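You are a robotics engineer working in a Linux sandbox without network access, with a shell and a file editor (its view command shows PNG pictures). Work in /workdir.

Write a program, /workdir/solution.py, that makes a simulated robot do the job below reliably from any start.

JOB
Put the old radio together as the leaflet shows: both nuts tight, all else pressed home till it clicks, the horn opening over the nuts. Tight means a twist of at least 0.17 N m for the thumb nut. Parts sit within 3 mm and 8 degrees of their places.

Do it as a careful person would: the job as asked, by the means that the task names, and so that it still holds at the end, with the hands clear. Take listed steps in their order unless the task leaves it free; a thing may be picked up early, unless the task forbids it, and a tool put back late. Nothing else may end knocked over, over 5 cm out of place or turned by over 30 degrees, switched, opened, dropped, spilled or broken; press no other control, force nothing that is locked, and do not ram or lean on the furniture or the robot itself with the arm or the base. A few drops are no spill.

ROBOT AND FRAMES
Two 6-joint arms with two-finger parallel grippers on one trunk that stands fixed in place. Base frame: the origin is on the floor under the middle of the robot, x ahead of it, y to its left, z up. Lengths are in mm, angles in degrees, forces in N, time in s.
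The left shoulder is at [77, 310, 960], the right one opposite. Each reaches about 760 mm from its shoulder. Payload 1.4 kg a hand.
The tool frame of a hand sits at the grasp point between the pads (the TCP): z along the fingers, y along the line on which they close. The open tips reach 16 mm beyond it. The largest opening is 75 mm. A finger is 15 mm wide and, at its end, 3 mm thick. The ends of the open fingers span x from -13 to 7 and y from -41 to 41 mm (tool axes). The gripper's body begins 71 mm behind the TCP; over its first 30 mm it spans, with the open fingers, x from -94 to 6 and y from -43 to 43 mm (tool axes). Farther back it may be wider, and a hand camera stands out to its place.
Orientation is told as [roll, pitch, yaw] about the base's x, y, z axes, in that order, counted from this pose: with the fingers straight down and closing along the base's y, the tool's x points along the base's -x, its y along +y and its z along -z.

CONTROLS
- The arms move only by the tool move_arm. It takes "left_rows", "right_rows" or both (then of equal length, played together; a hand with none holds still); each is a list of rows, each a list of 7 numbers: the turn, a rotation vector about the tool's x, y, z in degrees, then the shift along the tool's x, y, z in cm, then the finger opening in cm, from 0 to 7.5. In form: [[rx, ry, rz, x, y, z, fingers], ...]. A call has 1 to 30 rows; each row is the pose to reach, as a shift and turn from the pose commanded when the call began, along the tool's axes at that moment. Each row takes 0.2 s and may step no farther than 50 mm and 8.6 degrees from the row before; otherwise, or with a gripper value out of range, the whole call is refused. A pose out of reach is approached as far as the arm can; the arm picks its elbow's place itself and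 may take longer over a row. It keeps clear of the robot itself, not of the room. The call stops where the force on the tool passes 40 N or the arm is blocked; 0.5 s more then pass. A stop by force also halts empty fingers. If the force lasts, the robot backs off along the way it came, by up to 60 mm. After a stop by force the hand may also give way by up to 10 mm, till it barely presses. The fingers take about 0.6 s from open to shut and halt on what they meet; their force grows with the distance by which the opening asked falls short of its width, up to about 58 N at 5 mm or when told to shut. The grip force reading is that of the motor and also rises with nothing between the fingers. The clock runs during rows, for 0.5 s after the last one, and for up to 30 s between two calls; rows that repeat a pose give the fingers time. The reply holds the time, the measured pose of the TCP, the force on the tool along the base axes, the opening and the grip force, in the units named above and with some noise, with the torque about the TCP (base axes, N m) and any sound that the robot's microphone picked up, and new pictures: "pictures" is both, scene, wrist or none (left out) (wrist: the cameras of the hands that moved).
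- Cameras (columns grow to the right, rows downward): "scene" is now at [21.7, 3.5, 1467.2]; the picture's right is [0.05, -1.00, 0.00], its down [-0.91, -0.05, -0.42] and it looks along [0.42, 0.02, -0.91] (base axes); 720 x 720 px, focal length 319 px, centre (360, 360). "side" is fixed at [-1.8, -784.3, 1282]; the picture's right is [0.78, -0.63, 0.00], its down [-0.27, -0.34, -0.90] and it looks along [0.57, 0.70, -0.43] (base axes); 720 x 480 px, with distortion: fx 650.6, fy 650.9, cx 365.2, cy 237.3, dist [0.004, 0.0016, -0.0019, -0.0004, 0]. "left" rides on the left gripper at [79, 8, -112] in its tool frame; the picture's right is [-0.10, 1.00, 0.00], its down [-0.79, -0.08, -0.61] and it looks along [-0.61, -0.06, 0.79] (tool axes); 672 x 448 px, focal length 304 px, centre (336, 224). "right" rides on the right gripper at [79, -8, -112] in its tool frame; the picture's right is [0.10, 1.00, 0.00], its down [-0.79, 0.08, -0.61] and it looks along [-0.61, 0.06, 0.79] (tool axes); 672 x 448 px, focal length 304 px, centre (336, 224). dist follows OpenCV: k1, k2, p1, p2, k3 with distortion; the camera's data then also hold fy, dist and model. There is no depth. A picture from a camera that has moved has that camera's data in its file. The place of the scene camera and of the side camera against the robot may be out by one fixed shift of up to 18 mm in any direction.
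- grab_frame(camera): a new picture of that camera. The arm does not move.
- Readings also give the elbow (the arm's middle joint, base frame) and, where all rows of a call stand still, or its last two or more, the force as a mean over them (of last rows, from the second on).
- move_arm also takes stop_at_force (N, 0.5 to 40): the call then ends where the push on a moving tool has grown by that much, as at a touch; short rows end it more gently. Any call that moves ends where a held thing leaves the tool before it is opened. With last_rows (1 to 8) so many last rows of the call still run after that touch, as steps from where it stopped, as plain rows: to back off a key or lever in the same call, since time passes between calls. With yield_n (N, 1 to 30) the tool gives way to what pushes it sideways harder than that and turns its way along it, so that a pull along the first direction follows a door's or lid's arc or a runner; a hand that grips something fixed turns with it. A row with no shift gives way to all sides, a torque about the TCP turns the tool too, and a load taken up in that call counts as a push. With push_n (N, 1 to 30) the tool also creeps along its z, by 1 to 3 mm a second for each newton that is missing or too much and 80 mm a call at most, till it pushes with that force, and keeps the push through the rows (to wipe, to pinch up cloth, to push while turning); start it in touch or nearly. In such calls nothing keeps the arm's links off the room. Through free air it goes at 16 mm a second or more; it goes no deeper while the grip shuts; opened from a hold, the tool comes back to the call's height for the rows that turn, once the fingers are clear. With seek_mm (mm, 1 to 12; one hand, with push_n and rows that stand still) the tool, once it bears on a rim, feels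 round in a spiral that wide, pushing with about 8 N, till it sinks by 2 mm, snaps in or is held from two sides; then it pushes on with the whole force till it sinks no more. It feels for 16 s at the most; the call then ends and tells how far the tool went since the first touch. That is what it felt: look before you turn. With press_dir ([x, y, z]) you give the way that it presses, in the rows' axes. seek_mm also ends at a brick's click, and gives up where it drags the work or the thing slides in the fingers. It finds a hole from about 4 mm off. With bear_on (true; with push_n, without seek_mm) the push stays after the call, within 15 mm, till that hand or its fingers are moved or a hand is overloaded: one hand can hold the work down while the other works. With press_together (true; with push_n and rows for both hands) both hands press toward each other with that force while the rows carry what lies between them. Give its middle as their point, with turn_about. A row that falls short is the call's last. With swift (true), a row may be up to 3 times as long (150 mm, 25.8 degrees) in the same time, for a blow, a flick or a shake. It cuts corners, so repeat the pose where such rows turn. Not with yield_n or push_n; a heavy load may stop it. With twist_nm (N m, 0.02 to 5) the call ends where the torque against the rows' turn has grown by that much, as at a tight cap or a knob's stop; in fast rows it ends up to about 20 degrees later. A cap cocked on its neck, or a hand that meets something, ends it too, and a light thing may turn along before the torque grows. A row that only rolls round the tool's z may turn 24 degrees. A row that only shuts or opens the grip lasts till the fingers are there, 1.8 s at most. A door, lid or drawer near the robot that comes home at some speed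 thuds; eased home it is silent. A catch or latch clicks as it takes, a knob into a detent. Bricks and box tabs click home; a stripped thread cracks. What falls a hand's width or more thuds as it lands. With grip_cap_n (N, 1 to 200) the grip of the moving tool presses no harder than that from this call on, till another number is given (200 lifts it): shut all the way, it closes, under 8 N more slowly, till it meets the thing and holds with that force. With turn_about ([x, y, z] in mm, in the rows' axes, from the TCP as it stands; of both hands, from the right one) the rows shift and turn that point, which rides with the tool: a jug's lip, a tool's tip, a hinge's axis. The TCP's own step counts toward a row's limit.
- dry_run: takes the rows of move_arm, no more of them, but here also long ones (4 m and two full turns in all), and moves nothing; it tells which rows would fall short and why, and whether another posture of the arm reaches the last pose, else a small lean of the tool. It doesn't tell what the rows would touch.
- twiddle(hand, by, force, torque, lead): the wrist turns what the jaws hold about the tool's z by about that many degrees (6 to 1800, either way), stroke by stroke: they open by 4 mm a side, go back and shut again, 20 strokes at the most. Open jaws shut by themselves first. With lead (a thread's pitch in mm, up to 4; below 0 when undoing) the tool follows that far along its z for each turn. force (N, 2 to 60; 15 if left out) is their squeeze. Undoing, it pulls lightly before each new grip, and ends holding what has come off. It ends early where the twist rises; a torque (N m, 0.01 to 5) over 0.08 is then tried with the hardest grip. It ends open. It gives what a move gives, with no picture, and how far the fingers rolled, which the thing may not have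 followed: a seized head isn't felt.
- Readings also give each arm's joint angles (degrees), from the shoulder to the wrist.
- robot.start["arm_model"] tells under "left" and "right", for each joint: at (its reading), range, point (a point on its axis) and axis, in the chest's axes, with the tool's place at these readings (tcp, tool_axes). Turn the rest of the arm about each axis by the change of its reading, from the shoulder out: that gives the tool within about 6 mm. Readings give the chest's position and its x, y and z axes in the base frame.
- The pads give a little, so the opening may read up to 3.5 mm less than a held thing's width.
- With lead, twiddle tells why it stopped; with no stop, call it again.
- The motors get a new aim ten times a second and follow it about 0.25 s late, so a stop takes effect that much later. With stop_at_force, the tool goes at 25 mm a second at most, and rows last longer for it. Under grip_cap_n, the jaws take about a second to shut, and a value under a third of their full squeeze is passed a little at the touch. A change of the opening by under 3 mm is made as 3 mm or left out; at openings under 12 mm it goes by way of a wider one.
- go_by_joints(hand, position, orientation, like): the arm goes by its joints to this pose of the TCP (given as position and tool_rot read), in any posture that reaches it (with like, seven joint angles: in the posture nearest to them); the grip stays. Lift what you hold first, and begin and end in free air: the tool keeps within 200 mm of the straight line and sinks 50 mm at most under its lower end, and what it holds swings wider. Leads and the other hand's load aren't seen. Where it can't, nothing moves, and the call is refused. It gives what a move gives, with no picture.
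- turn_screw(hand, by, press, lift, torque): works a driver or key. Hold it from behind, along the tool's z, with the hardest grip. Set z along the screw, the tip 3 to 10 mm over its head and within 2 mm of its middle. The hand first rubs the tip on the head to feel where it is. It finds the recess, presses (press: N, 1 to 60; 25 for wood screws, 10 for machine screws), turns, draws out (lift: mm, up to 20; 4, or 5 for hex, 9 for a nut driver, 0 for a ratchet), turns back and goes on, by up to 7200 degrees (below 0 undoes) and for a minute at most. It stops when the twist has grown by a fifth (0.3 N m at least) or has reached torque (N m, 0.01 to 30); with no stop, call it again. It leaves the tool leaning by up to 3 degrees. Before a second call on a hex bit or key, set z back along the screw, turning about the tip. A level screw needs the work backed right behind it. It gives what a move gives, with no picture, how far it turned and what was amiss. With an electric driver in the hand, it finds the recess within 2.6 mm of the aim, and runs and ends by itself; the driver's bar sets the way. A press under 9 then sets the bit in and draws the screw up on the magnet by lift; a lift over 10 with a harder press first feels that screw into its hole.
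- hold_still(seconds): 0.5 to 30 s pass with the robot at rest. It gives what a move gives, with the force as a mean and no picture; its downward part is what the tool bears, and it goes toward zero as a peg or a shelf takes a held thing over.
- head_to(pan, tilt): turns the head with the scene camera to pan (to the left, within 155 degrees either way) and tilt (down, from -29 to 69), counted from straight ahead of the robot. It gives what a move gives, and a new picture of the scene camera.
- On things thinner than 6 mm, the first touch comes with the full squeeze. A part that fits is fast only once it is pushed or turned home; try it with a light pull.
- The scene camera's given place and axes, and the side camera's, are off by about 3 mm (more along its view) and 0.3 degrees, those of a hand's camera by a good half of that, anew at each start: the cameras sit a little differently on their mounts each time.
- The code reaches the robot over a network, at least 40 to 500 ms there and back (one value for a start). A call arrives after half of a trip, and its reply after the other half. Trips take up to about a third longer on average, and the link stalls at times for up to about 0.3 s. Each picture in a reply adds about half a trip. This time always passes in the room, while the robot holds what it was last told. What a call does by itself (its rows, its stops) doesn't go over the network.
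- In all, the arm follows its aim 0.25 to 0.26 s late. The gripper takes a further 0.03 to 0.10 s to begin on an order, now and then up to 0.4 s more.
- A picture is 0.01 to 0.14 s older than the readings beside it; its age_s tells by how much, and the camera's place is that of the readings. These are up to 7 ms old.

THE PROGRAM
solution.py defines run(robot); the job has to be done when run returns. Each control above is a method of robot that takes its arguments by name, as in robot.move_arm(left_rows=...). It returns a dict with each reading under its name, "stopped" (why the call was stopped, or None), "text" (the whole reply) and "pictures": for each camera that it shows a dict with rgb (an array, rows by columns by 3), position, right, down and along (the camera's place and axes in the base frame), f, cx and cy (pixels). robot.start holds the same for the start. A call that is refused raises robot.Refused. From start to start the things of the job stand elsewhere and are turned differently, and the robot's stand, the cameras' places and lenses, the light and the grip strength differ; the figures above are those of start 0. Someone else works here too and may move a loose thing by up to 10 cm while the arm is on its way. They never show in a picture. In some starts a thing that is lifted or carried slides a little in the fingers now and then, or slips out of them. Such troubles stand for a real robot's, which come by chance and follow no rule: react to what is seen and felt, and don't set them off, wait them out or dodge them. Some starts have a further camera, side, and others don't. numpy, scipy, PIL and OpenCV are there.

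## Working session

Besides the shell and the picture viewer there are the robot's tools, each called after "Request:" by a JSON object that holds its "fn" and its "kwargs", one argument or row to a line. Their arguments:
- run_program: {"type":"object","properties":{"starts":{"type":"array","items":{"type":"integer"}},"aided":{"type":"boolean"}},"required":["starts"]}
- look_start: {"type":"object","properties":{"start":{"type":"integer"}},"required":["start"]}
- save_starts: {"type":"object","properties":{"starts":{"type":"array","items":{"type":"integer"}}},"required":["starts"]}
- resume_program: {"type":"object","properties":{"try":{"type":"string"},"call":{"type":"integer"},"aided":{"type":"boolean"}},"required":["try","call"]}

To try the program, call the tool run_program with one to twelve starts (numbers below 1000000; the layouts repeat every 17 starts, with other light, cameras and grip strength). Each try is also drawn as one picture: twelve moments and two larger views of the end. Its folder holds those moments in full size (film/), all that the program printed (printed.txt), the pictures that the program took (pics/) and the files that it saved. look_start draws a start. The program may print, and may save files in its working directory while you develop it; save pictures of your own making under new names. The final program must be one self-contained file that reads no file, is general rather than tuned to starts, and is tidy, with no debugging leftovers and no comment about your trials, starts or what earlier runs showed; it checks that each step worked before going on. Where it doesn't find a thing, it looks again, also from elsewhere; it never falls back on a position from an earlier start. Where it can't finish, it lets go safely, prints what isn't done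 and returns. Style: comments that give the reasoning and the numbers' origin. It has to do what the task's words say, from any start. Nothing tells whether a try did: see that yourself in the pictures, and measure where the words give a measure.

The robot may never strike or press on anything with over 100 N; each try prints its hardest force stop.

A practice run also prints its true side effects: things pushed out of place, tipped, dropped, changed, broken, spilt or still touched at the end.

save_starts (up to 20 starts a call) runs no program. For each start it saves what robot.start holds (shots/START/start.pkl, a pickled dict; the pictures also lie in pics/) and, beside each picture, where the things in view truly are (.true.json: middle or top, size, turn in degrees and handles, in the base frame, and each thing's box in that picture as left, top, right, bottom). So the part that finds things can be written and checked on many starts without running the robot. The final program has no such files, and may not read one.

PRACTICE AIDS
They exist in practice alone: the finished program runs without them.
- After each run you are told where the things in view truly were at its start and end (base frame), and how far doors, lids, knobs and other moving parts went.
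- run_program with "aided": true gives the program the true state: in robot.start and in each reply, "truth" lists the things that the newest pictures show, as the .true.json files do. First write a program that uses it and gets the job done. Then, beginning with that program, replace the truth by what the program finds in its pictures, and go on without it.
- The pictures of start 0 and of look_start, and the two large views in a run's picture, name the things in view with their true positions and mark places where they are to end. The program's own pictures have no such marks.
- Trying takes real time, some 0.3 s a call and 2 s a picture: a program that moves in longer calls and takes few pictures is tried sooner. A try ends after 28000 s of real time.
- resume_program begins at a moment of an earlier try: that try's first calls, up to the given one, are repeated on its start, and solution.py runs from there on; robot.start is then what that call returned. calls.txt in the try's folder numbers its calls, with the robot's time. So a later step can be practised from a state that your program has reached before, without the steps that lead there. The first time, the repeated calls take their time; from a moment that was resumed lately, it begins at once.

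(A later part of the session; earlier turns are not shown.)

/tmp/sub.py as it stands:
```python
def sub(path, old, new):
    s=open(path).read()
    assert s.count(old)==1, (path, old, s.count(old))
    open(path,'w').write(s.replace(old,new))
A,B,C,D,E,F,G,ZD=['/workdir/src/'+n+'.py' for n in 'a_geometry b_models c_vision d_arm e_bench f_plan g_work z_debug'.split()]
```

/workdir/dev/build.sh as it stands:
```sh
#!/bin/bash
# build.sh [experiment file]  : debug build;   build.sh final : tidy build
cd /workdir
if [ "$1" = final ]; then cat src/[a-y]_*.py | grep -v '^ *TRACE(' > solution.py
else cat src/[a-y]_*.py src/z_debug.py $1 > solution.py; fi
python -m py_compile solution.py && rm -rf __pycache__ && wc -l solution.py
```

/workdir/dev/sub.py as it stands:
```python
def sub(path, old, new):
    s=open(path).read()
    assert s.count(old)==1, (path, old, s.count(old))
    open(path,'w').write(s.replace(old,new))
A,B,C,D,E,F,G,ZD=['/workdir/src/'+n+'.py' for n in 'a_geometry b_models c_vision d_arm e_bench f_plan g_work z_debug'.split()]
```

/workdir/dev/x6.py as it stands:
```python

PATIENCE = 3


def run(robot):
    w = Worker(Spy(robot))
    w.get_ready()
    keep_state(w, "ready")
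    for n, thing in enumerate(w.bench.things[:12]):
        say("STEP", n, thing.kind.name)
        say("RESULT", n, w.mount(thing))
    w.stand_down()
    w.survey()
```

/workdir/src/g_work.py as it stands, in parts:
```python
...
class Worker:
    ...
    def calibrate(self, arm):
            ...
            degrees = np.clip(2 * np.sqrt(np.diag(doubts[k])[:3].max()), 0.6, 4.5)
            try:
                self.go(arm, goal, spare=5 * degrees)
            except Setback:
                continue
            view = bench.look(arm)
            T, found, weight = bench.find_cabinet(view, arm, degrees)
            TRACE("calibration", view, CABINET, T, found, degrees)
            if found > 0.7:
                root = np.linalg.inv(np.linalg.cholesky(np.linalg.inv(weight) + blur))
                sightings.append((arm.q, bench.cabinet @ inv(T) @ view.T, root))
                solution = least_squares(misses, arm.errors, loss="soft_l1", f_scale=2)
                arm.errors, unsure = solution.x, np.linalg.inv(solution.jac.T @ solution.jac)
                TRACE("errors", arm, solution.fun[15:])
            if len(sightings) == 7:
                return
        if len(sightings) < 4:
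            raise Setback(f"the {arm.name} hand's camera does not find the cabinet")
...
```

```bash
cd /workdir && sed -i 's/if found > 0.7:\n                root/XX/' src/g_work.py && python - <<'E'
exec(open('/workdir/dev/sub.py').read())
sub(G,"            if found > 0.7:\n","            if found > 0.62:\n")
E
dev/build.sh dev/x6.py
```

```text
2417 solution.py
```

Request:
{"fn": "run_program", "kwargs": {
  "starts": [0,3,5,8],
  "aided": true
}}

```text
start 0: the program ran to its end; ended at 2353 s after 1205 calls; force stops 0; side effects: vr horn on the floor; picture: runs/016_start0/film.png
truly, at the start (base frame, mm): radio cabinet middle [585.0, -40.0, 779.0], turned -90.0 degrees; brass link middle [391.0, -93.0, 749.0], turned -123.0 degrees; thumb nut middle [465.0, -296.0, 748.0], turned -105.0 degrees; thumb nut middle [455.0, -129.0, 748.0], turned 172.0 degrees; radio knob middle [400.0, -244.0, 751.0], turned 43.0 degrees; radio knob middle [491.0, -396.0, 751.0], turned 81.0 degrees; radio valve middle [426.0, 37.0, 757.0], turned 109.0 degrees; radio valve middle [632.0, 289.0, 757.0], turned -32.0 degrees; radio valve middle [557.0, 378.0, 757.0], turned 47.0 degrees; radio valve middle [466.0, 395.0, 757.0], turned 8.0 degrees; tuning coil middle [643.0, 210.0, 748.0], turned 50.0 degrees; tuning coil middle [432.0, 139.0, 748.0], turned -152.0 degrees; speaker horn middle [619.0, -394.0, 789.0], turned 13.0 degrees; coil holder middle [470.0, 245.0, 750.0], turned -90.0 degrees
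truly, at the end (base frame, mm): radio cabinet middle [584.0, -40.0, 779.0], turned -90.0 degrees; brass link middle [541.0, -158.0, 817.0], turned -90.0 degrees; thumb nut middle [541.0, -186.0, 819.0], turned -109.0 degrees; thumb nut middle [541.0, -128.0, 819.0], turned -173.0 degrees; radio knob middle [542.0, -5.0, 816.0], turned 96.0 degrees; radio knob middle [542.0, -70.0, 816.0], turned 66.0 degrees; radio valve middle [626.0, 94.0, 836.0], turned 129.0 degrees; radio valve middle [625.0, -86.0, 836.0], turned 176.0 degrees; radio valve middle [626.0, -25.0, 836.0], turned 150.0 degrees; radio valve middle [626.0, 35.0, 836.0], turned 172.0 degrees; tuning coil middle [643.0, 210.0, 748.0], turned 50.0 degrees; tuning coil middle [543.0, 52.0, 831.0], turned 90.0 degrees; speaker horn middle [-211.0, -1151.0, 24.0], turned -154.0 degrees
thumb nut: it is not where it was
red valve: its place is not to be seen
green coil: no hand can take it as it lies
green coil: no hand can take it as it lies
horn: it is not where it was
horn: it is not where it was
horn: a move was refused (row 1 steps farther than a row can; nothing moved)
horn: it is not to be found

start 3: the program ran to its end; ended at 1522 s after 686 calls; force stops 0; side effects: none; picture: runs/016_start3/film.png
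truly, at the start (base frame, mm): radio cabinet middle [536.0, -20.0, 779.0], turned -90.0 degrees; brass link middle [448.0, -253.0, 749.0], turned 37.0 degrees; thumb nut middle [381.0, -201.0, 748.0], turned -16.0 degrees; thumb nut middle [452.0, -355.0, 748.0], turned 131.0 degrees; radio knob middle [371.0, -67.0, 751.0], turned -130.0 degrees; radio knob middle [379.0, -287.0, 751.0], turned -81.0 degrees; radio valve middle [570.0, 262.0, 757.0], turned 27.0 degrees; radio valve middle [515.0, 448.0, 757.0], turned 11.0 degrees; radio valve middle [395.0, 144.0, 757.0], turned 96.0 degrees; radio valve middle [316.0, 277.0, 757.0], turned 48.0 degrees; tuning coil middle [492.0, 365.0, 748.0], turned 143.0 degrees; tuning coil middle [489.0, 262.0, 748.0], turned 139.0 degrees; speaker horn middle [555.0, -338.0, 841.0], turned -97.0 degrees; coil holder middle [420.0, 295.0, 750.0], turned -90.0 degrees
truly, at the end (base frame, mm): radio cabinet middle [535.0, -20.0, 779.0], turned -91.0 degrees; brass link middle [493.0, -136.0, 817.0], turned 89.0 degrees; thumb nut middle [492.0, -107.0, 819.0], turned 41.0 degrees; thumb nut middle [491.0, -165.0, 819.0], turned -55.0 degrees; radio knob middle [494.0, 16.0, 816.0], turned -69.0 degrees; radio knob middle [493.0, -49.0, 816.0], turned -125.0 degrees; radio valve middle [578.0, 115.0, 836.0], turned 91.0 degrees; radio valve middle [576.0, -65.0, 836.0], turned 176.0 degrees; radio valve middle [576.0, -5.0, 836.0], turned -161.0 degrees; radio valve middle [578.0, 55.0, 836.0], turned -136.0 degrees; tuning coil middle [495.0, 121.0, 831.0], turned 89.0 degrees; tuning coil middle [494.0, 73.0, 831.0], turned 89.0 degrees; speaker horn middle [685.0, -244.0, 767.0], turned -88.0 degrees; coil holder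 middle [420.0, 295.0, 750.0], turned -90.0 degrees
thumb nut: the fingers met something
gold valve: it did not find its hole
horn: no hand can take it as it lies
horn: no hand can take it as it lies

start 5: the program ran to its end; ended at 2285 s after 1196 calls; force stops 0; side effects: none; picture: runs/016_start5/film.png
truly, at the start (base frame, mm): radio cabinet middle [535.0, -90.0, 779.0], turned -90.0 degrees; brass link middle [439.0, -372.0, 749.0], turned 122.0 degrees; thumb nut middle [392.0, -255.0, 748.0], turned 103.0 degrees; thumb nut middle [361.0, -300.0, 748.0], turned 97.0 degrees; radio knob middle [362.0, -489.0, 751.0], turned 42.0 degrees; radio knob middle [463.0, -532.0, 751.0], turned -4.0 degrees; radio valve middle [592.0, 156.0, 757.0], turned 19.0 degrees; radio valve middle [586.0, 292.0, 757.0], turned -124.0 degrees; radio valve middle [376.0, -118.0, 757.0], turned -69.0 degrees; radio valve middle [370.0, 341.0, 757.0], turned -2.0 degrees; tuning coil middle [476.0, 341.0, 748.0], turned -175.0 degrees; tuning coil middle [383.0, 23.0, 748.0], turned -158.0 degrees; speaker horn middle [571.0, -371.0, 841.0], turned -104.0 degrees; coil holder middle [420.0, 195.0, 750.0], turned -90.0 degrees
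truly, at the end (base frame, mm): radio cabinet middle [534.0, -90.0, 779.0], turned -91.0 degrees; brass link middle [491.0, -207.0, 817.0], turned 89.0 degrees; thumb nut middle [491.0, -178.0, 819.0], turned 167.0 degrees; thumb nut middle [490.0, -236.0, 819.0], turned 70.0 degrees; radio knob middle [492.0, -55.0, 816.0], turned -170.0 degrees; radio knob middle [491.0, -120.0, 816.0], turned 61.0 degrees; radio valve middle [577.0, 44.0, 836.0], turned 91.0 degrees; radio valve middle [574.0, -135.0, 836.0], turned 159.0 degrees; radio valve middle [575.0, -76.0, 836.0], turned -179.0 degrees; radio valve middle [576.0, -15.0, 836.0], turned -179.0 degrees; tuning coil middle [477.0, 342.0, 748.0], turned -175.0 degrees; tuning coil middle [493.0, 2.0, 831.0], turned 89.0 degrees; speaker horn middle [568.0, -359.0, 841.0], turned -104.0 degrees
green coil: no hand can take it as it lies
green coil: it did not click
horn: it is not where it was
horn: its plug is not to be seen
horn: its plug is not to be seen
horn: a move was refused (row 1 steps farther than a row can; nothing moved)

start 8: the program ran to its end; ended at 2068 s after 954 calls; force stops 1, the hardest at 46 N; side effects: vr horn on the floor; picture: runs/016_start8/film.png
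truly, at the start (base frame, mm): radio cabinet middle [535.0, 10.0, 779.0], turned -90.0 degrees; brass link middle [373.0, 14.0, 749.0], turned -174.0 degrees; thumb nut middle [449.0, -330.0, 748.0], turned -177.0 degrees; thumb nut middle [363.0, -156.0, 748.0], turned -176.0 degrees; radio knob middle [352.0, -363.0, 751.0], turned 16.0 degrees; radio knob middle [412.0, -158.0, 751.0], turned 87.0 degrees; radio valve middle [424.0, 437.0, 757.0], turned 133.0 degrees; radio valve middle [395.0, -73.0, 757.0], turned -71.0 degrees; radio valve middle [360.0, 121.0, 757.0], turned -69.0 degrees; radio valve middle [571.0, 430.0, 757.0], turned 7.0 degrees; tuning coil middle [573.0, 311.0, 748.0], turned -90.0 degrees; tuning coil middle [340.0, 267.0, 748.0], turned 82.0 degrees; speaker horn middle [560.0, -384.0, 789.0], turned 158.0 degrees; coil holder middle [420.0, 295.0, 750.0], turned -90.0 degrees; radio leaflet middle [759.0, 261.0, 873.0], turned -90.0 degrees
truly, at the end (base frame, mm): radio cabinet middle [534.0, 10.0, 779.0], turned -90.0 degrees; brass link middle [509.0, -102.0, 813.0], turned 87.0 degrees; thumb nut middle [536.0, -136.0, 812.0], turned 131.0 degrees; thumb nut middle [492.0, -77.0, 825.0], turned -137.0 degrees; radio knob middle [492.0, 46.0, 816.0], turned -3.0 degrees; radio knob middle [492.0, -19.0, 816.0], turned 146.0 degrees; radio valve middle [577.0, 144.0, 836.0], turned 104.0 degrees; radio valve middle [575.0, 84.0, 836.0], turned -149.0 degrees; radio valve middle [576.0, 26.0, 836.0], turned -151.0 degrees; radio valve middle [576.0, -35.0, 836.0], turned 156.0 degrees; tuning coil middle [493.0, 151.0, 831.0], turned 89.0 degrees; tuning coil middle [493.0, 103.0, 831.0], turned 91.0 degrees; speaker horn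 middle [367.0, -1214.0, 24.0], turned 76.0 degrees; coil holder middle [420.0, 295.0, 750.0], turned -90.0 degrees
link: the arm was stopped on its way
link: the fingers met something
link: it is not to be found
thumb nut: the fingers did not close on it as they should
thumb nut: it is not to be found
thumb nut: the fingers did not close on it as they should
thumb nut: the fingers did not close on it as they should
thumb nut: it is not to be found
horn: a move was refused (row 1 steps farther than a row can; nothing moved)
horn: a move was refused (row 1 steps farther than a row can; nothing moved)
horn: its plug is not to be seen
horn: it is not to be found
```

```bash
cd /workdir && for s in 0 3 5 8; do echo "=== $s"; grep -E "STEP|PLAN|SETBACK|FITTED|RESULT|STOPPED|slid" runs/016_start$s/log.txt | cut -c1-190; done
```

```text
=== 0
 116.8 STEP 0 link
 163.1 PLAN link R grip 23 at [-0.   1.2 21.6] z [0.0, -0.34, -0.94] cost 2.3 take 1.3 put 1.0 final
 203.0 FITTED link rel [-0.3 -0.1 -0.2] [-0.4  0.  -0.1] truth [([543.0, -158.0, 817.0], -90.0, 0)]
 203.0 RESULT 0 True
 203.0 STEP 1 thumb nut
 216.5 PLAN thumb nut R grip 16 at [-2.1  0.  20.8] z [0.34, -0.0, -0.94] cost 5.3 take 1.5 put 3.8 final
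 220.7   SETBACK it is not where it was
 234.6 PLAN thumb nut R grip 17 at [-0.6  0.  21. ] z [0.17, -0.0, -0.98] cost 7.5 take 2.3 put 4.3 final
 293.6 FITTED thumb nut rel [1.5 0.2 7.4] [-0.1  0.8 -0. ] truth [([543.0, -128.0, 824.0], 45.0, 0)]
 412.5   call 111 STOPPED stopped in row 28 (right hand): the torque grew by the amount asked; the commanded pose is now the measured one
 454.1   call 121 STOPPED stopped in row 26 (right hand): the torque grew by the amount asked; the commanded pose is now the measured one
 725.2   call 184 STOPPED stopped in row 13 (right hand): the torque grew by the amount asked; the commanded pose is now the measured one
 793.5   call 213 STOPPED stopped in row 21 (right hand): the held thing left the tool; the commanded pose is now the measured one
 813.2   call 220 STOPPED stopped in row 3 (right hand): the torque grew by the amount asked; the commanded pose is now the measured one
 840.5   call 233 STOPPED stopped in row 8 (right hand): the held thing left the tool; the commanded pose is now the measured one
 891.2   call 253 STOPPED stopped in row 3 (right hand): the torque grew by the amount asked; the commanded pose is now the measured one
 939.9   call 275 STOPPED stopped in row 9 (right hand): the held thing left the tool; the commanded pose is now the measured one
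 981.2   call 295 STOPPED stopped in row 3 (right hand): the torque grew by the amount asked; the commanded pose is now the measured one
1034.9   call 315 STOPPED stopped in row 3 (right hand): the torque grew by the amount asked; the commanded pose is now the measured one
1089.0   call 336 STOPPED stopped in row 3 (right hand): the torque grew by the amount asked; the commanded pose is now the measured one
1141.0   call 356 STOPPED stopped in row 3 (right hand): the torque grew by the amount asked; the commanded pose is now the measured one
1187.8   call 376 STOPPED stopped in row 4 (right hand): the torque grew by the amount asked; the commanded pose is now the measured one
1238.7   call 402 STOPPED stopped in row 21 (right hand): the held thing left the tool; the commanded pose is now the measured one
1270.1   call 422 STOPPED stopped in row 5 (right hand): the torque grew by the amount asked; the commanded pose is now the measured one
1292.2   call 435 STOPPED stopped in row 8 (right hand): the held thing left the tool; the commanded pose is now the measured one
1324.9   call 455 STOPPED stopped in row 3 (right hand): the torque grew by the amount asked; the commanded pose is now the measured one
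1365.7   call 476 STOPPED stopped in row 3 (right hand): the torque grew by the amount asked; the commanded pose is now the measured one
1411.4   call 496 STOPPED stopped in row 3 (right hand): the torque grew by the amount asked; the commanded pose is now the measured one
1462.9   call 516 STOPPED stopped in row 4 (right hand): the torque grew by the amount asked; the commanded pose is now the measured one
1529.4   call 546 STOPPED stopped in row 3 (right hand): the torque grew by the amount asked; the commanded pose is now the measured one
1578.9   call 569 STOPPED stopped in row 21 (right hand): the held thing left the tool; the commanded pose is now the measured one
1610.3   call 587 STOPPED stopped in row 4 (right hand): the torque grew by the amount asked; the commanded pose is now the measured one
1659.5   call 610 STOPPED stopped in row 21 (right hand): the held thing left the tool; the commanded pose is now the measured one
1696.6   call 630 STOPPED stopped in row 4 (right hand): the torque grew by the amount asked; the commanded pose is now the measured one
1729.6 RESULT 1 True
1729.6 STEP 2 thumb nut
1742.9 PLAN thumb nut R grip 16 at [-2.1  0.  20.8] z [0.34, -0.0, -0.94] cost 4.7 take 1.4 put 3.3 final
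1802.5 FITTED thumb nut rel [ 4.4 -0.5  1.9] [ -3.6 -16.2  -0.4] truth [([541.0, -186.0, 825.0], 126.0, 0)]
2126.8   call 752 STOPPED stopped in row 7 (right hand): the torque grew by the amount asked; the commanded pose is now the measured one
2184.6   call 785 STOPPED stopped in row 8 (right hand): the torque grew by the amount asked; the commanded pose is now the measured one
2210.9 RESULT 2 True
2210.9 STEP 3 brown knob
2225.2 PLAN brown knob R grip 7 at [-2.8  0.  22.8] z [0.5, -0.0, -0.87] cost 3.0 take 1.2 put 1.9 final
2280.0 FITTED brown knob rel [ 2.4  0.2 -0.2] [-0.1 -1.6  0. ] truth [([542.0, -5.0, 816.0], 96.0, 0)]
2280.0 RESULT 3 True
2280.0 STEP 4 cream knob
2294.5 PLAN cream knob R grip 11 at [-1.2  0.  23.1] z [0.34, -0.0, -0.94] cost 2.7 take 1.0 put 1.7 final
2348.2 FITTED cream knob rel [0.8 0.2 0.8] [ 0.2 -2.3 -0. ] truth [([542.0, -70.0, 816.0], 66.0, 0)]
2348.2 RESULT 4 True
2348.2 STEP 5 red valve
2361.1 PLAN red valve R grip 43 at [-7.8  0.  82. ] z [0.94, -0.0, -0.34] cost 12.2 take 6.3 put 6.0 final
2447.7   SETBACK its place is not to be seen
2476.6 PLAN red valve L grip 9 at [-4.  0. 49.] z [1.0, -0.0, 0.0] cost 13.3 take 1.8 put 1.3 spare
2500.1 PLAN red valve L grip 13 at [-3.1  0.  51.6] z [0.77, -0.0, -0.64] cost 2.9 take 1.2 put 1.7 final
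2553.4 FITTED red valve rel [ 0.4  0.3 -0.7] [ 0.9  1.  -0. ] truth [([626.0, 94.0, 836.0], 129.0, 1)]
2553.4 RESULT 5 True
2553.4 STEP 6 silver valve
2565.5 PLAN silver valve L grip 26 at [ 3.9 -0.  49.7] z [-0.98, 0.0, -0.17] cost 12.3 take 1.6 put 1.2 spare
2583.5 PLAN silver valve L grip 13 at [-3.1  0.  51.6] z [0.77, -0.0, -0.64] cost 3.0 take 1.0 put 2.0 final
2602.2   slid [ 1.1 -0.5 -2.3] [ 0.2 -0.9  1.4]
2634.4 FITTED silver valve rel [-0.6  0.1 -1.3] [-0.3  2.6 -0. ] truth [([626.0, 35.0, 836.0], 172.0, 1)]
2634.4 RESULT 6 True
2634.4 STEP 7 gold valve
2647.5 PLAN gold valve L grip 25 at [ 3.8 -0.  50.4] z [-0.94, 0.0, -0.34] cost 13.7 take 2.5 put 1.3 spare
2668.1 PLAN gold valve L grip 13 at [-3.1  0.  51.6] z [0.77, -0.0, -0.64] cost 3.7 take 1.0 put 2.6 final
2717.2 FITTED gold valve rel [ 0.4  0.3 -0.9] [ 0.  -0.1  0. ] truth [([626.0, -25.0, 836.0], 150.0, 1)]
2717.2 RESULT 7 True
2717.2 STEP 8 silver valve
2731.0 PLAN silver valve L grip 23 at [ 3.1 -0.  51.6] z [-0.77, 0.0, -0.64] cost 12.9 take 2.2 put 0.8 spare
2753.3 PLAN silver valve R grip 14 at [-2.6  0.  52.1] z [0.64, -0.0, -0.77] cost 1.7 take 0.6 put 1.2 final
2816.0 FITTED silver valve rel [ 0.9  0.1 -1. ] [ 0.2 -0.9  0. ] truth [([625.0, -86.0, 836.0], 176.0, 2)]
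2816.0 RESULT 8 True
2816.0 STEP 9 green coil
2834.5   SETBACK no hand can take it as it lies
2851.9   SETBACK no hand can take it as it lies
2851.9 RESULT 9 False
2851.9 STEP 10 blue coil
2862.4 PLAN blue coil L grip 186 at [11.4 -0.  55.3] z [-0.87, 0.0, -0.5] cost 6.1 take 4.3 put 1.8 final
2900.9 FITTED blue coil rel [-2.2 -0.5 -3.8] [-0.8  0.6 -0. ] truth [([543.0, 52.0, 831.0], 90.0, 0)]
2900.9 RESULT 10 True
2900.9 STEP 11 horn
2920.5 PLAN horn R grip 377 at [-19.7  -0.   77.7] z [0.87, 0.0, 0.5] cost 27.3 take 1.5 put 1.7 spare
2948.7 PLAN horn R grip 370 at [-17.2  -0.   79.8] z [0.77, 0.0, -0.64] cost 18.4 take 1.2 put 1.1 spare
2955.6   SETBACK it is not where it was
2977.4 PLAN horn R grip 370 at [-17.2  -0.   79.8] z [0.77, 0.0, -0.64] cost 19.8 take 2.7 put 1.1 spare
2983.2   SETBACK it is not where it was
3004.1 PLAN horn R grip 20 at [-41.    0.  117.7] z [0.77, -0.0, -0.64] cost 20.3 take 1.9 put 1.7 spare
3015.3   slid [ 19.3   1.2 -10.3] [  0.6 -11.   -0.2]
3035.3 PLAN horn R grip 245 at [-16.4   1.2 150.3] z [-0.34, -0.91, -0.24] cost 10.5 take 5.8 put 4.7 final
3047.2   slid [-6.9  1.4 -0.1] [0.8 1.5 0.5]
3070.8   SETBACK a move was refused (row 1 steps farther than a row can; nothing moved)
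3144.7   SETBACK it is not to be found
3144.7 RESULT 11 False
=== 3
 117.1 STEP 0 link
 165.2 PLAN link R grip 9 at [ 0.4 -0.  21.7] z [0.17, -0.0, -0.98] cost 2.8 take 1.9 put 1.0 final
 218.9 FITTED link rel [-0.7 -0.8  3.3] [-0.4  1.3  0.2] truth [([494.0, -137.0, 817.0], 90.0, 0)]
 218.9 RESULT 0 True
 218.9 STEP 1 thumb nut
 232.6 PLAN thumb nut R grip 16 at [-2.1  0.  20.8] z [0.34, -0.0, -0.94] cost 4.7 take 1.4 put 3.3 final
 284.8 FITTED thumb nut rel [ 1.1 -0.   2. ] [ 0.1 -7.8 -0.3] truth [([493.0, -108.0, 824.0], -123.0, 0)]
 652.6   call 162 STOPPED stopped in row 6 (right hand): the torque grew by the amount asked; the commanded pose is now the measured one
 702.7 RESULT 1 True
 702.7 STEP 2 thumb nut
 719.6 PLAN thumb nut R grip 18 at [ 1. -0. 21.] z [0.0, -0.0, -1.0] cost 9.1 take 4.3 put 4.8 final
 734.9   call 199 STOPPED stopped in row 5 (right hand): the arm was blocked (forearm on something outside); the commanded pose is now the measured one
 734.9   SETBACK the fingers met something
 755.5 PLAN thumb nut R grip 16 at [-2.1  0.  20.8] z [0.34, -0.0, -0.94] cost 5.9 take 2.0 put 3.3 final
 822.7 FITTED thumb nut rel [1.  0.4 6.9] [0.  0.6 0. ] truth [([492.0, -165.0, 824.0], 143.0, 0)]
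1194.9   call 300 STOPPED stopped in row 5 (right hand): the torque grew by the amount asked; the commanded pose is now the measured one
1234.0 RESULT 2 True
1234.0 STEP 3 brown knob
1248.4 PLAN brown knob L grip 8 at [-1.2  0.  23.1] z [0.34, -0.0, -0.94] cost 2.6 take 1.0 put 1.6 final
1306.8 FITTED brown knob rel [ 1.2 -0.1  0.5] [-0.3 -1.6 -0. ] truth [([494.0, 16.0, 816.0], -70.0, 0)]
1306.8 RESULT 3 True
1306.8 STEP 4 cream knob
1318.8 PLAN cream knob R grip 11 at [-1.2  0.  23.1] z [0.34, -0.0, -0.94] cost 2.5 take 1.0 put 1.5 final
1386.6 FITTED cream knob rel [-0.6 -0.2  1.9] [ 0.6 -0.1 -0. ] truth [([493.0, -49.0, 816.0], -125.0, 0)]
1386.6 RESULT 4 True
1386.6 STEP 5 red valve
1402.2 PLAN red valve L grip 24 at [ 3.5 -0.  51. ] z [-0.87, 0.0, -0.5] cost 3.5 take 1.8 put 1.7 final
1476.8 FITTED red valve rel [-0.1 -0.6 -0.1] [-0.8  0.6 -0. ] truth [([578.0, 115.0, 836.0], 91.0, 1)]
1476.8 RESULT 5 True
1476.8 STEP 6 silver valve
1493.6 PLAN silver valve L grip 44 at [-6.8  0.  83.2] z [0.87, -0.0, -0.5] cost 10.2 take 5.7 put 4.5 final
1571.9 FITTED silver valve rel [ 0.1  0.1 -1.4] [0.2 1.8 0. ] truth [([578.0, 55.0, 836.0], -136.0, 0)]
1571.9 RESULT 6 True
1571.9 STEP 7 gold valve
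1588.2 PLAN gold valve R grip 23 at [ 3.1 -0.  51.6] z [-0.77, 0.0, -0.64] cost 10.0 take 3.2 put 6.8 final
1853.0   SETBACK it did not find its hole
1891.5 PLAN gold valve L grip 12 at [-3.5  0.  51. ] z [0.87, -0.0, -0.5] cost 6.6 take 3.4 put 3.2 final
1962.6 FITTED gold valve rel [ 1.6 -0.3 -0.7] [-0.6 -1.7  0. ] truth [([576.0, -5.0, 836.0], -161.0, 1)]
1962.6 RESULT 7 True
1962.6 STEP 8 silver valve
1977.8 PLAN silver valve L grip 26 at [ 3.9 -0.  49.7] z [-0.98, 0.0, -0.17] cost 11.8 take 1.4 put 1.2 spare
2003.3 PLAN silver valve L grip 13 at [-3.1  0.  51.6] z [0.77, -0.0, -0.64] cost 3.0 take 1.0 put 2.0 final
2026.1   slid [ 2.   0.2 -1.9] [ 0.5 -0.3  0. ]
2087.6 FITTED silver valve rel [-1.8  0.5 -2.8] [ 0.7  6.8 -0. ] truth [([576.0, -65.0, 836.0], 176.0, 2)]
2087.6 RESULT 8 True
2087.6 STEP 9 green coil
2103.3 PLAN green coil L grip 82 at [12. -0. 17.] z [-1.0, 0.0, -0.0] cost 15.6 take 3.3 put 1.8 spare
2126.7 PLAN green coil L grip 187 at [12.  -0.  53.2] z [-0.94, 0.0, -0.34] cost 5.7 take 3.4 put 2.3 final
2171.3 FITTED green coil rel [-1.8 -0.6 -2.6] [-0.   0.5 -0.4] truth [([495.0, 121.0, 831.0], 89.0, 0)]
2171.3 RESULT 9 True
2171.3 STEP 10 blue coil
2185.4 PLAN blue coil L grip 82 at [12. -0. 17.] z [-1.0, 0.0, -0.0] cost 16.3 take 2.6 put 1.8 spare
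2207.9 PLAN blue coil L grip 174 at [-9.4  0.  58.7] z [0.87, -0.0, -0.5] cost 6.4 take 2.9 put 3.5 final
2231.6   slid [ 2.6  0.4 -2.8] [ 0.6 -2.6 -0.3]
2265.6 FITTED blue coil rel [5.6 0.1 0.4] [ 1.3  3.1 -6.6] truth [([494.0, 73.0, 831.0], 89.0, 0)]
2265.6 RESULT 10 True
2265.6 STEP 11 horn
2293.2   SETBACK no hand can take it as it lies
2313.2   SETBACK no hand can take it as it lies
2313.2 RESULT 11 False
=== 5
 117.6 STEP 0 link
 164.5 PLAN link R grip 22 at [-0.   4.3 20.7] z [0.0, -0.64, -0.77] cost 3.6 take 2.1 put 1.5 final
 216.2 FITTED link rel [-0.4 -0.6  0.1] [-1.3 -0.1  0.3] truth [([493.0, -208.0, 817.0], 90.0, 0)]
 216.2 RESULT 0 True
 216.2 STEP 1 thumb nut
 230.1 PLAN thumb nut R grip 16 at [-2.1  0.  20.8] z [0.34, -0.0, -0.94] cost 4.6 take 1.3 put 3.3 final
 283.0 FITTED thumb nut rel [-2.7 -0.  -2.8] [ 0.4 -9.7  0. ] truth [([493.0, -178.0, 824.0], -1.0, 0)]
 634.1   call 162 STOPPED stopped in row 6 (right hand): the torque grew by the amount asked; the commanded pose is now the measured one
 672.1 RESULT 1 True
 672.1 STEP 2 thumb nut
 687.7 PLAN thumb nut R grip 16 at [-2.1  0.  20.8] z [0.34, -0.0, -0.94] cost 4.5 take 1.2 put 3.3 final
 758.5 FITTED thumb nut rel [1.2 0.3 7.4] [0.4 0.4 0. ] truth [([493.0, -236.0, 825.0], -37.0, 0)]
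1160.0   call 285 STOPPED stopped in row 8 (right hand): the torque grew by the amount asked; the commanded pose is now the measured one
1208.0   call 306 STOPPED stopped in row 3 (right hand): the torque grew by the amount asked; the commanded pose is now the measured one
1278.6   call 343 STOPPED stopped in row 3 (right hand): the torque grew by the amount asked; the commanded pose is now the measured one
1333.8   call 372 STOPPED stopped in row 4 (right hand): the torque grew by the amount asked; the commanded pose is now the measured one
1380.3   call 392 STOPPED stopped in row 5 (right hand): the torque grew by the amount asked; the commanded pose is now the measured one
1435.2   call 419 STOPPED stopped in row 20 (right hand): the held thing left the tool; the commanded pose is now the measured one
1467.1   call 435 STOPPED stopped in row 5 (right hand): the torque grew by the amount asked; the commanded pose is now the measured one
1520.6   call 455 STOPPED stopped in row 5 (right hand): the torque grew by the amount asked; the commanded pose is now the measured one
1586.7   call 486 STOPPED stopped in row 6 (right hand): the torque grew by the amount asked; the commanded pose is now the measured one
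1657.5   call 518 STOPPED stopped in row 6 (right hand): the torque grew by the amount asked; the commanded pose is now the measured one
1725.7   call 548 STOPPED stopped in row 6 (right hand): the torque grew by the amount asked; the commanded pose is now the measured one
1773.3   call 569 STOPPED stopped in row 6 (right hand): the torque grew by the amount asked; the commanded pose is now the measured one
1835.7   call 600 STOPPED stopped in row 6 (right hand): the torque grew by the amount asked; the commanded pose is now the measured one
1904.8   call 633 STOPPED stopped in row 7 (right hand): the torque grew by the amount asked; the commanded pose is now the measured one
1974.3   call 668 STOPPED stopped in row 7 (right hand): the torque grew by the amount asked; the commanded pose is now the measured one
2036.1   call 699 STOPPED stopped in row 7 (right hand): the torque grew by the amount asked; the commanded pose is now the measured one
2094.5   call 729 STOPPED stopped in row 7 (right hand): the torque grew by the amount asked; the commanded pose is now the measured one
2134.1   call 749 STOPPED stopped in row 7 (right hand): the torque grew by the amount asked; the commanded pose is now the measured one
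2171.5   call 770 STOPPED stopped in row 7 (right hand): the torque grew by the amount asked; the commanded pose is now the measured one
2225.6   call 801 STOPPED stopped in row 7 (right hand): the torque grew by the amount asked; the commanded pose is now the measured one
2243.6 RESULT 2 True
2243.6 STEP 3 brown knob
2257.5 PLAN brown knob R grip 8 at [-1.2  0.  23.1] z [0.34, -0.0, -0.94] cost 2.5 take 1.0 put 1.5 final
2327.1 FITTED brown knob rel [ 3.  -0.8 -1.9] [-0. -2. -0.] truth [([492.0, -55.0, 816.0], -170.0, 0)]
2327.1 RESULT 3 True
2327.1 STEP 4 cream knob
2339.9 PLAN cream knob R grip 12 at [ 0.4 -0.  23.2] z [0.17, -0.0, -0.98] cost 2.3 take 0.9 put 1.4 final
2390.6 FITTED cream knob rel [0.2 0.1 1.8] [ 0.4 -2.7 -0. ] truth [([491.0, -120.0, 816.0], 61.0, 0)]
2390.6 RESULT 4 True
2390.6 STEP 5 red valve
2403.2 PLAN red valve L grip 24 at [ 3.5 -0.  51. ] z [-0.87, 0.0, -0.5] cost 4.8 take 2.5 put 2.3 final
2512.9 FITTED red valve rel [-0.2 -0.3  0.3] [-0.2 -0.2 -0. ] truth [([577.0, 44.0, 836.0], 91.0, 1)]
2512.9 RESULT 5 True
2512.9 STEP 6 silver valve
2525.1 PLAN silver valve L grip 26 at [ 3.9 -0.  49.7] z [-0.98, 0.0, -0.17] cost 11.9 take 1.3 put 1.4 spare
2544.1 PLAN silver valve L grip 13 at [-3.1  0.  51.6] z [0.77, -0.0, -0.64] cost 3.0 take 1.1 put 1.9 final
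2553.4   slid [ 1.2  0.5 -3.1] [0.4 0.1 0.5]
2590.0 FITTED silver valve rel [-1.5  0.3 -1.1] [-0.2  1.9 -0. ] truth [([576.0, -15.0, 836.0], -179.0, 1)]
2590.0 RESULT 6 True
2590.0 STEP 7 gold valve
2603.4 PLAN gold valve R grip 12 at [-3.5  0.  51. ] z [0.87, -0.0, -0.5] cost 4.7 take 1.4 put 3.3 final
2666.0 FITTED gold valve rel [-0.7 -0.  -0.6] [ 0.7 -0.1 -0. ] truth [([575.0, -76.0, 836.0], -179.0, 1)]
2666.0 RESULT 7 True
2666.0 STEP 8 silver valve
2678.0 PLAN silver valve L grip 7 at [-3.8  0.  47.6] z [0.94, -0.0, 0.34] cost 16.0 take 2.1 put 1.7 spare
2698.3 PLAN silver valve L grip 12 at [-3.5  0.  51. ] z [0.87, -0.0, -0.5] cost 6.5 take 2.1 put 4.3 final
2749.2 RESULT 8 True
2749.2 STEP 9 green coil
2767.7   SETBACK no hand can take it as it lies
2778.1 PLAN green coil L grip 187 at [12.  -0.  53.2] z [-0.94, 0.0, -0.34] cost 6.2 take 3.7 put 2.6 final
2827.4   call 1068 STOPPED stopped in row 4 (left hand): the arm was blocked; the commanded pose is now the measured one
2831.1   SETBACK it did not click
2831.1 RESULT 9 False
2831.1 STEP 10 blue coil
2850.6 PLAN blue coil L grip 174 at [-9.4  0.  58.7] z [0.87, -0.0, -0.5] cost 7.8 take 5.5 put 2.3 final
2896.3 FITTED blue coil rel [ 1.6 -0.6 -0.2] [-0.2 -0.3 -0.7] truth [([493.0, 2.0, 831.0], 89.0, 0)]
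2896.3 RESULT 10 True
2896.3 STEP 11 horn
2907.8 PLAN horn R grip 392 at [-28.2   0.  148.2] z [-0.64, -0.0, -0.77] cost 3.4 take 1.4 put 2.0 final
2910.5   SETBACK it is not where it was
2921.0 PLAN horn R grip 392 at [-28.2   0.  148.2] z [-0.64, -0.0, -0.77] cost 6.4 take 2.9 put 2.0 final
2940.2   SETBACK its plug is not to be seen
2964.9 PLAN horn R grip 347 at [-28.3  -0.1 148.7] z [-0.51, -0.17, -0.85] cost 8.2 take 4.4 put 2.4 final
3001.0   SETBACK its plug is not to be seen
3030.5 PLAN horn R grip 264 at [-16.3   0.6 150.4] z [-0.5, -0.75, -0.43] cost 9.5 take 5.8 put 3.5 final
3040.1   slid [-1.9  4.8 -2.5] [ 3.5 -0.5  5.7]
3071.6   SETBACK a move was refused (row 1 steps farther than a row can; nothing moved)
3071.6 RESULT 11 False
3080.9   slid [ 7.  13.2 -1.3] [ 6.5 -1.9  7.2]
=== 8
 118.2 STEP 0 link
 164.9 PLAN link R grip 23 at [-0.   1.2 21.6] z [0.0, -0.34, -0.94] cost 2.3 take 1.2 put 1.0 final
 189.4   call 45 STOPPED stopped in row 28 (right hand): the held thing left the tool; the commanded pose is now the measured one
 189.4   SETBACK the arm was stopped on its way
 232.8 PLAN link R grip 8 at [-1.2  0.  21.6] z [0.34, -0.0, -0.94] cost 2.5 take 1.3 put 1.2 final
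 240.2   call 65 STOPPED stopped in row 4 (right hand): the force on the tool passed its limit at 46 N (the readings are from after the stop); the commanded pose is now the measured one
 240.2   SETBACK the fingers met something
 241.8   call 66 STOPPED stopped in row 4 (right hand): the held thing left the tool; the commanded pose is now the measured one
 372.4 PLAN horn R grip 688 at [-39.6  -0.3 117.6] z [0.81, -0.47, -0.34] cost 22.4 take 3.9 put 2.0 spare
 393.0   slid [ 5.6 21.9 -4.2] [12.1 -2.2 -6.7]
 402.7   slid [-3.9 -5.1 -3.1] [-1.3  0.3 -5.3]
 640.3   SETBACK it is not to be found
 640.3 RESULT 0 False
 640.3 STEP 1 thumb nut
 653.9 PLAN thumb nut R grip 15 at [-3.6  0.  20.3] z [0.5, -0.0, -0.87] cost 4.0 take 1.7 put 2.3 final
 721.3 FITTED thumb nut rel [ 1.2 -0.2 -0.5] [-3.9 -1.   0.1] truth [([492.0, -78.0, 825.0], -144.0, 0)]
 744.8   call 210 STOPPED stopped in row 3 (right hand): the torque grew by the amount asked; the commanded pose is now the measured one
 788.6   call 229 STOPPED stopped in row 3 (right hand): the torque grew by the amount asked; the commanded pose is now the measured one
 822.3   call 242 STOPPED stopped in row 17 (right hand): the held thing left the tool; the commanded pose is now the measured one
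 853.8   call 258 STOPPED stopped in row 2 (right hand): the torque grew by the amount asked; the commanded pose is now the measured one
 887.9   call 271 STOPPED stopped in row 16 (right hand): the held thing left the tool; the commanded pose is now the measured one
 924.8   call 291 STOPPED stopped in row 3 (right hand): the torque grew by the amount asked; the commanded pose is now the measured one
 956.9   call 304 STOPPED stopped in row 16 (right hand): the held thing left the tool; the commanded pose is now the measured one
 992.8   call 323 STOPPED stopped in row 3 (right hand): the torque grew by the amount asked; the commanded pose is now the measured one
1023.2   call 336 STOPPED stopped in row 16 (right hand): the held thing left the tool; the commanded pose is now the measured one
1060.5   call 355 STOPPED stopped in row 3 (right hand): the torque grew by the amount asked; the commanded pose is now the measured one
1092.7   call 368 STOPPED stopped in row 16 (right hand): the held thing left the tool; the commanded pose is now the measured one
1128.9   call 388 STOPPED stopped in row 4 (right hand): the torque grew by the amount asked; the commanded pose is now the measured one
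1160.0   call 401 STOPPED stopped in row 15 (right hand): the held thing left the tool; the commanded pose is now the measured one
1187.4   call 415 STOPPED stopped in row 5 (right hand): the torque grew by the amount asked; the commanded pose is now the measured one
1211.8   call 428 STOPPED stopped in row 13 (right hand): the held thing left the tool; the commanded pose is now the measured one
1244.1   call 447 STOPPED stopped in row 6 (right hand): the torque grew by the amount asked; the commanded pose is now the measured one
1267.1   call 460 STOPPED stopped in row 10 (right hand): the held thing left the tool; the commanded pose is now the measured one
1302.2   SETBACK the fingers did not close on it as they should
1344.5   SETBACK it is not to be found
1344.5 RESULT 1 False
1344.5 STEP 2 thumb nut
1355.7 PLAN thumb nut R grip 17 at [-0.6  0.  21. ] z [0.17, -0.0, -0.98] cost 3.2 take 1.2 put 2.0 final
1428.1 FITTED thumb nut rel [-13.2   0.1 -20.2] [-5.2  4.3 -0.1] truth []
1450.0   SETBACK the fingers did not close on it as they should
1465.3   SETBACK the fingers did not close on it as they should
1514.3   SETBACK it is not to be found
1514.3 RESULT 2 False
1514.3 STEP 3 brown knob
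1526.0 PLAN brown knob R grip 7 at [-2.8  0.  22.8] z [0.5, -0.0, -0.87] cost 3.3 take 1.3 put 2.0 final
1587.3 FITTED brown knob rel [ 2.2  0.1 -0. ] [-0.  -1.7 -0. ] truth [([492.0, 46.0, 816.0], -3.0, 0)]
1587.3 RESULT 3 True
1587.3 STEP 4 cream knob
1600.2 PLAN cream knob R grip 10 at [-2.8  0.  22.8] z [0.5, -0.0, -0.87] cost 3.2 take 1.5 put 1.7 final
1614.1   slid [-2.2 -0.1 -0.3] [0.1 1.  0.3]
1677.4 FITTED cream knob rel [ 3.9 -1.2 -2.7] [-0.4  0.2 -0. ] truth [([492.0, -19.0, 816.0], 146.0, 0)]
1677.4 RESULT 4 True
1677.4 STEP 5 red valve
1691.8 PLAN red valve L grip 12 at [-3.5  0.  51. ] z [0.87, -0.0, -0.5] cost 3.9 take 1.5 put 2.4 final
1755.7 FITTED red valve rel [ 3.6  0.  -0.5] [0.6 0.  0. ] truth [([577.0, 144.0, 836.0], 104.0, 2)]
1755.7 RESULT 5 True
1755.7 STEP 6 silver valve
1769.9 PLAN silver valve R grip 13 at [-3.1  0.  51.6] z [0.77, -0.0, -0.64] cost 4.9 take 2.3 put 2.7 final
1785.8   slid [-1.   0.9 -2. ] [ 0.9  0.4 -2.5]
1856.6 FITTED silver valve rel [-2.1 -0.3 -0.9] [ 0.1  1.6 -0. ] truth [([575.0, 84.0, 836.0], -149.0, 3)]
1856.6 RESULT 6 True
1856.6 STEP 7 gold valve
1872.9 PLAN gold valve L grip 22 at [ 2.6 -0.  52.1] z [-0.64, 0.0, -0.77] cost 7.5 take 4.4 put 3.1 final
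1950.3 FITTED gold valve rel [ 0.8 -0.1 -1.7] [ 1.1 -0.5  0. ] truth [([576.0, 26.0, 836.0], -151.0, 2)]
1950.3 RESULT 7 True
1950.3 STEP 8 silver valve
1968.6 PLAN silver valve L grip 23 at [ 3.1 -0.  51.6] z [-0.77, 0.0, -0.64] cost 11.4 take 2.1 put 0.7 spare
1998.7 PLAN silver valve L grip 14 at [-2.6  0.  52.1] z [0.64, -0.0, -0.77] cost 2.3 take 0.5 put 1.8 final
2017.8   slid [ 0.2 -0.4 -7.8] [-0.4 -1.4  0.9]
2144.2 FITTED silver valve rel [ 2.5 -0.6 -4.7] [-0.5  6.  -0. ] truth [([576.0, -35.0, 836.0], 156.0, 1)]
2144.2 RESULT 8 True
2144.2 STEP 9 green coil
2156.4 PLAN green coil L grip 157 at [12.   0.8 53.1] z [-0.94, -0.12, -0.32] cost 7.8 take 4.8 put 3.0 final
2251.1 FITTED green coil rel [-1.2  0.4 -0.7] [ 0.2  0.6 -0.2] truth [([493.0, 151.0, 831.0], 89.0, 0)]
2251.1 RESULT 9 True
2251.1 STEP 10 blue coil
2263.4 PLAN blue coil L grip 144 at [-9.4  2.6 58.3] z [0.87, -0.17, -0.47] cost 8.8 take 4.2 put 4.6 final
2348.2 FITTED blue coil rel [7.4 0.5 0.6] [ 0.5  1.2 -3.4] truth [([493.0, 103.0, 831.0], 91.0, 0)]
2348.2 RESULT 10 True
2348.2 STEP 11 horn
2368.5 PLAN horn R grip 244 at [-16.3   0.7 150.2] z [-0.5, -0.84, -0.22] cost 9.1 take 5.5 put 3.6 final
2383.2   slid [-5.8  4.   0.1] [1.7 1.1 0.7]
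2412.0   SETBACK a move was refused (row 1 steps farther than a row can; nothing moved)
2431.3   slid [-6.1  5.5 -0.2] [ 2.8  2.6 -1.6]
2461.0 PLAN horn R grip 286 at [-16.3   0.5 150.5] z [-0.5, -0.61, -0.61] cost 10.6 take 6.6 put 3.6 final
2481.1   slid [-4.   1.3 -0.5] [0.8 0.8 5. ]
2506.5   SETBACK a move was refused (row 1 steps farther than a row can; nothing moved)
2537.4 PLAN horn R grip 245 at [-16.4   1.2 150.3] z [-0.34, -0.91, -0.24] cost 11.9 take 6.9 put 3.7 final
2549.4   slid [-6.2  1.9  0.3] [0.3 1.  2.9]
2583.1   SETBACK its plug is not to be seen
2596.3   slid [-6.6  3.7 -0.5] [ 2.2  3.  -1.8]
2652.3   SETBACK it is not to be found
2652.3 RESULT 11 False
```

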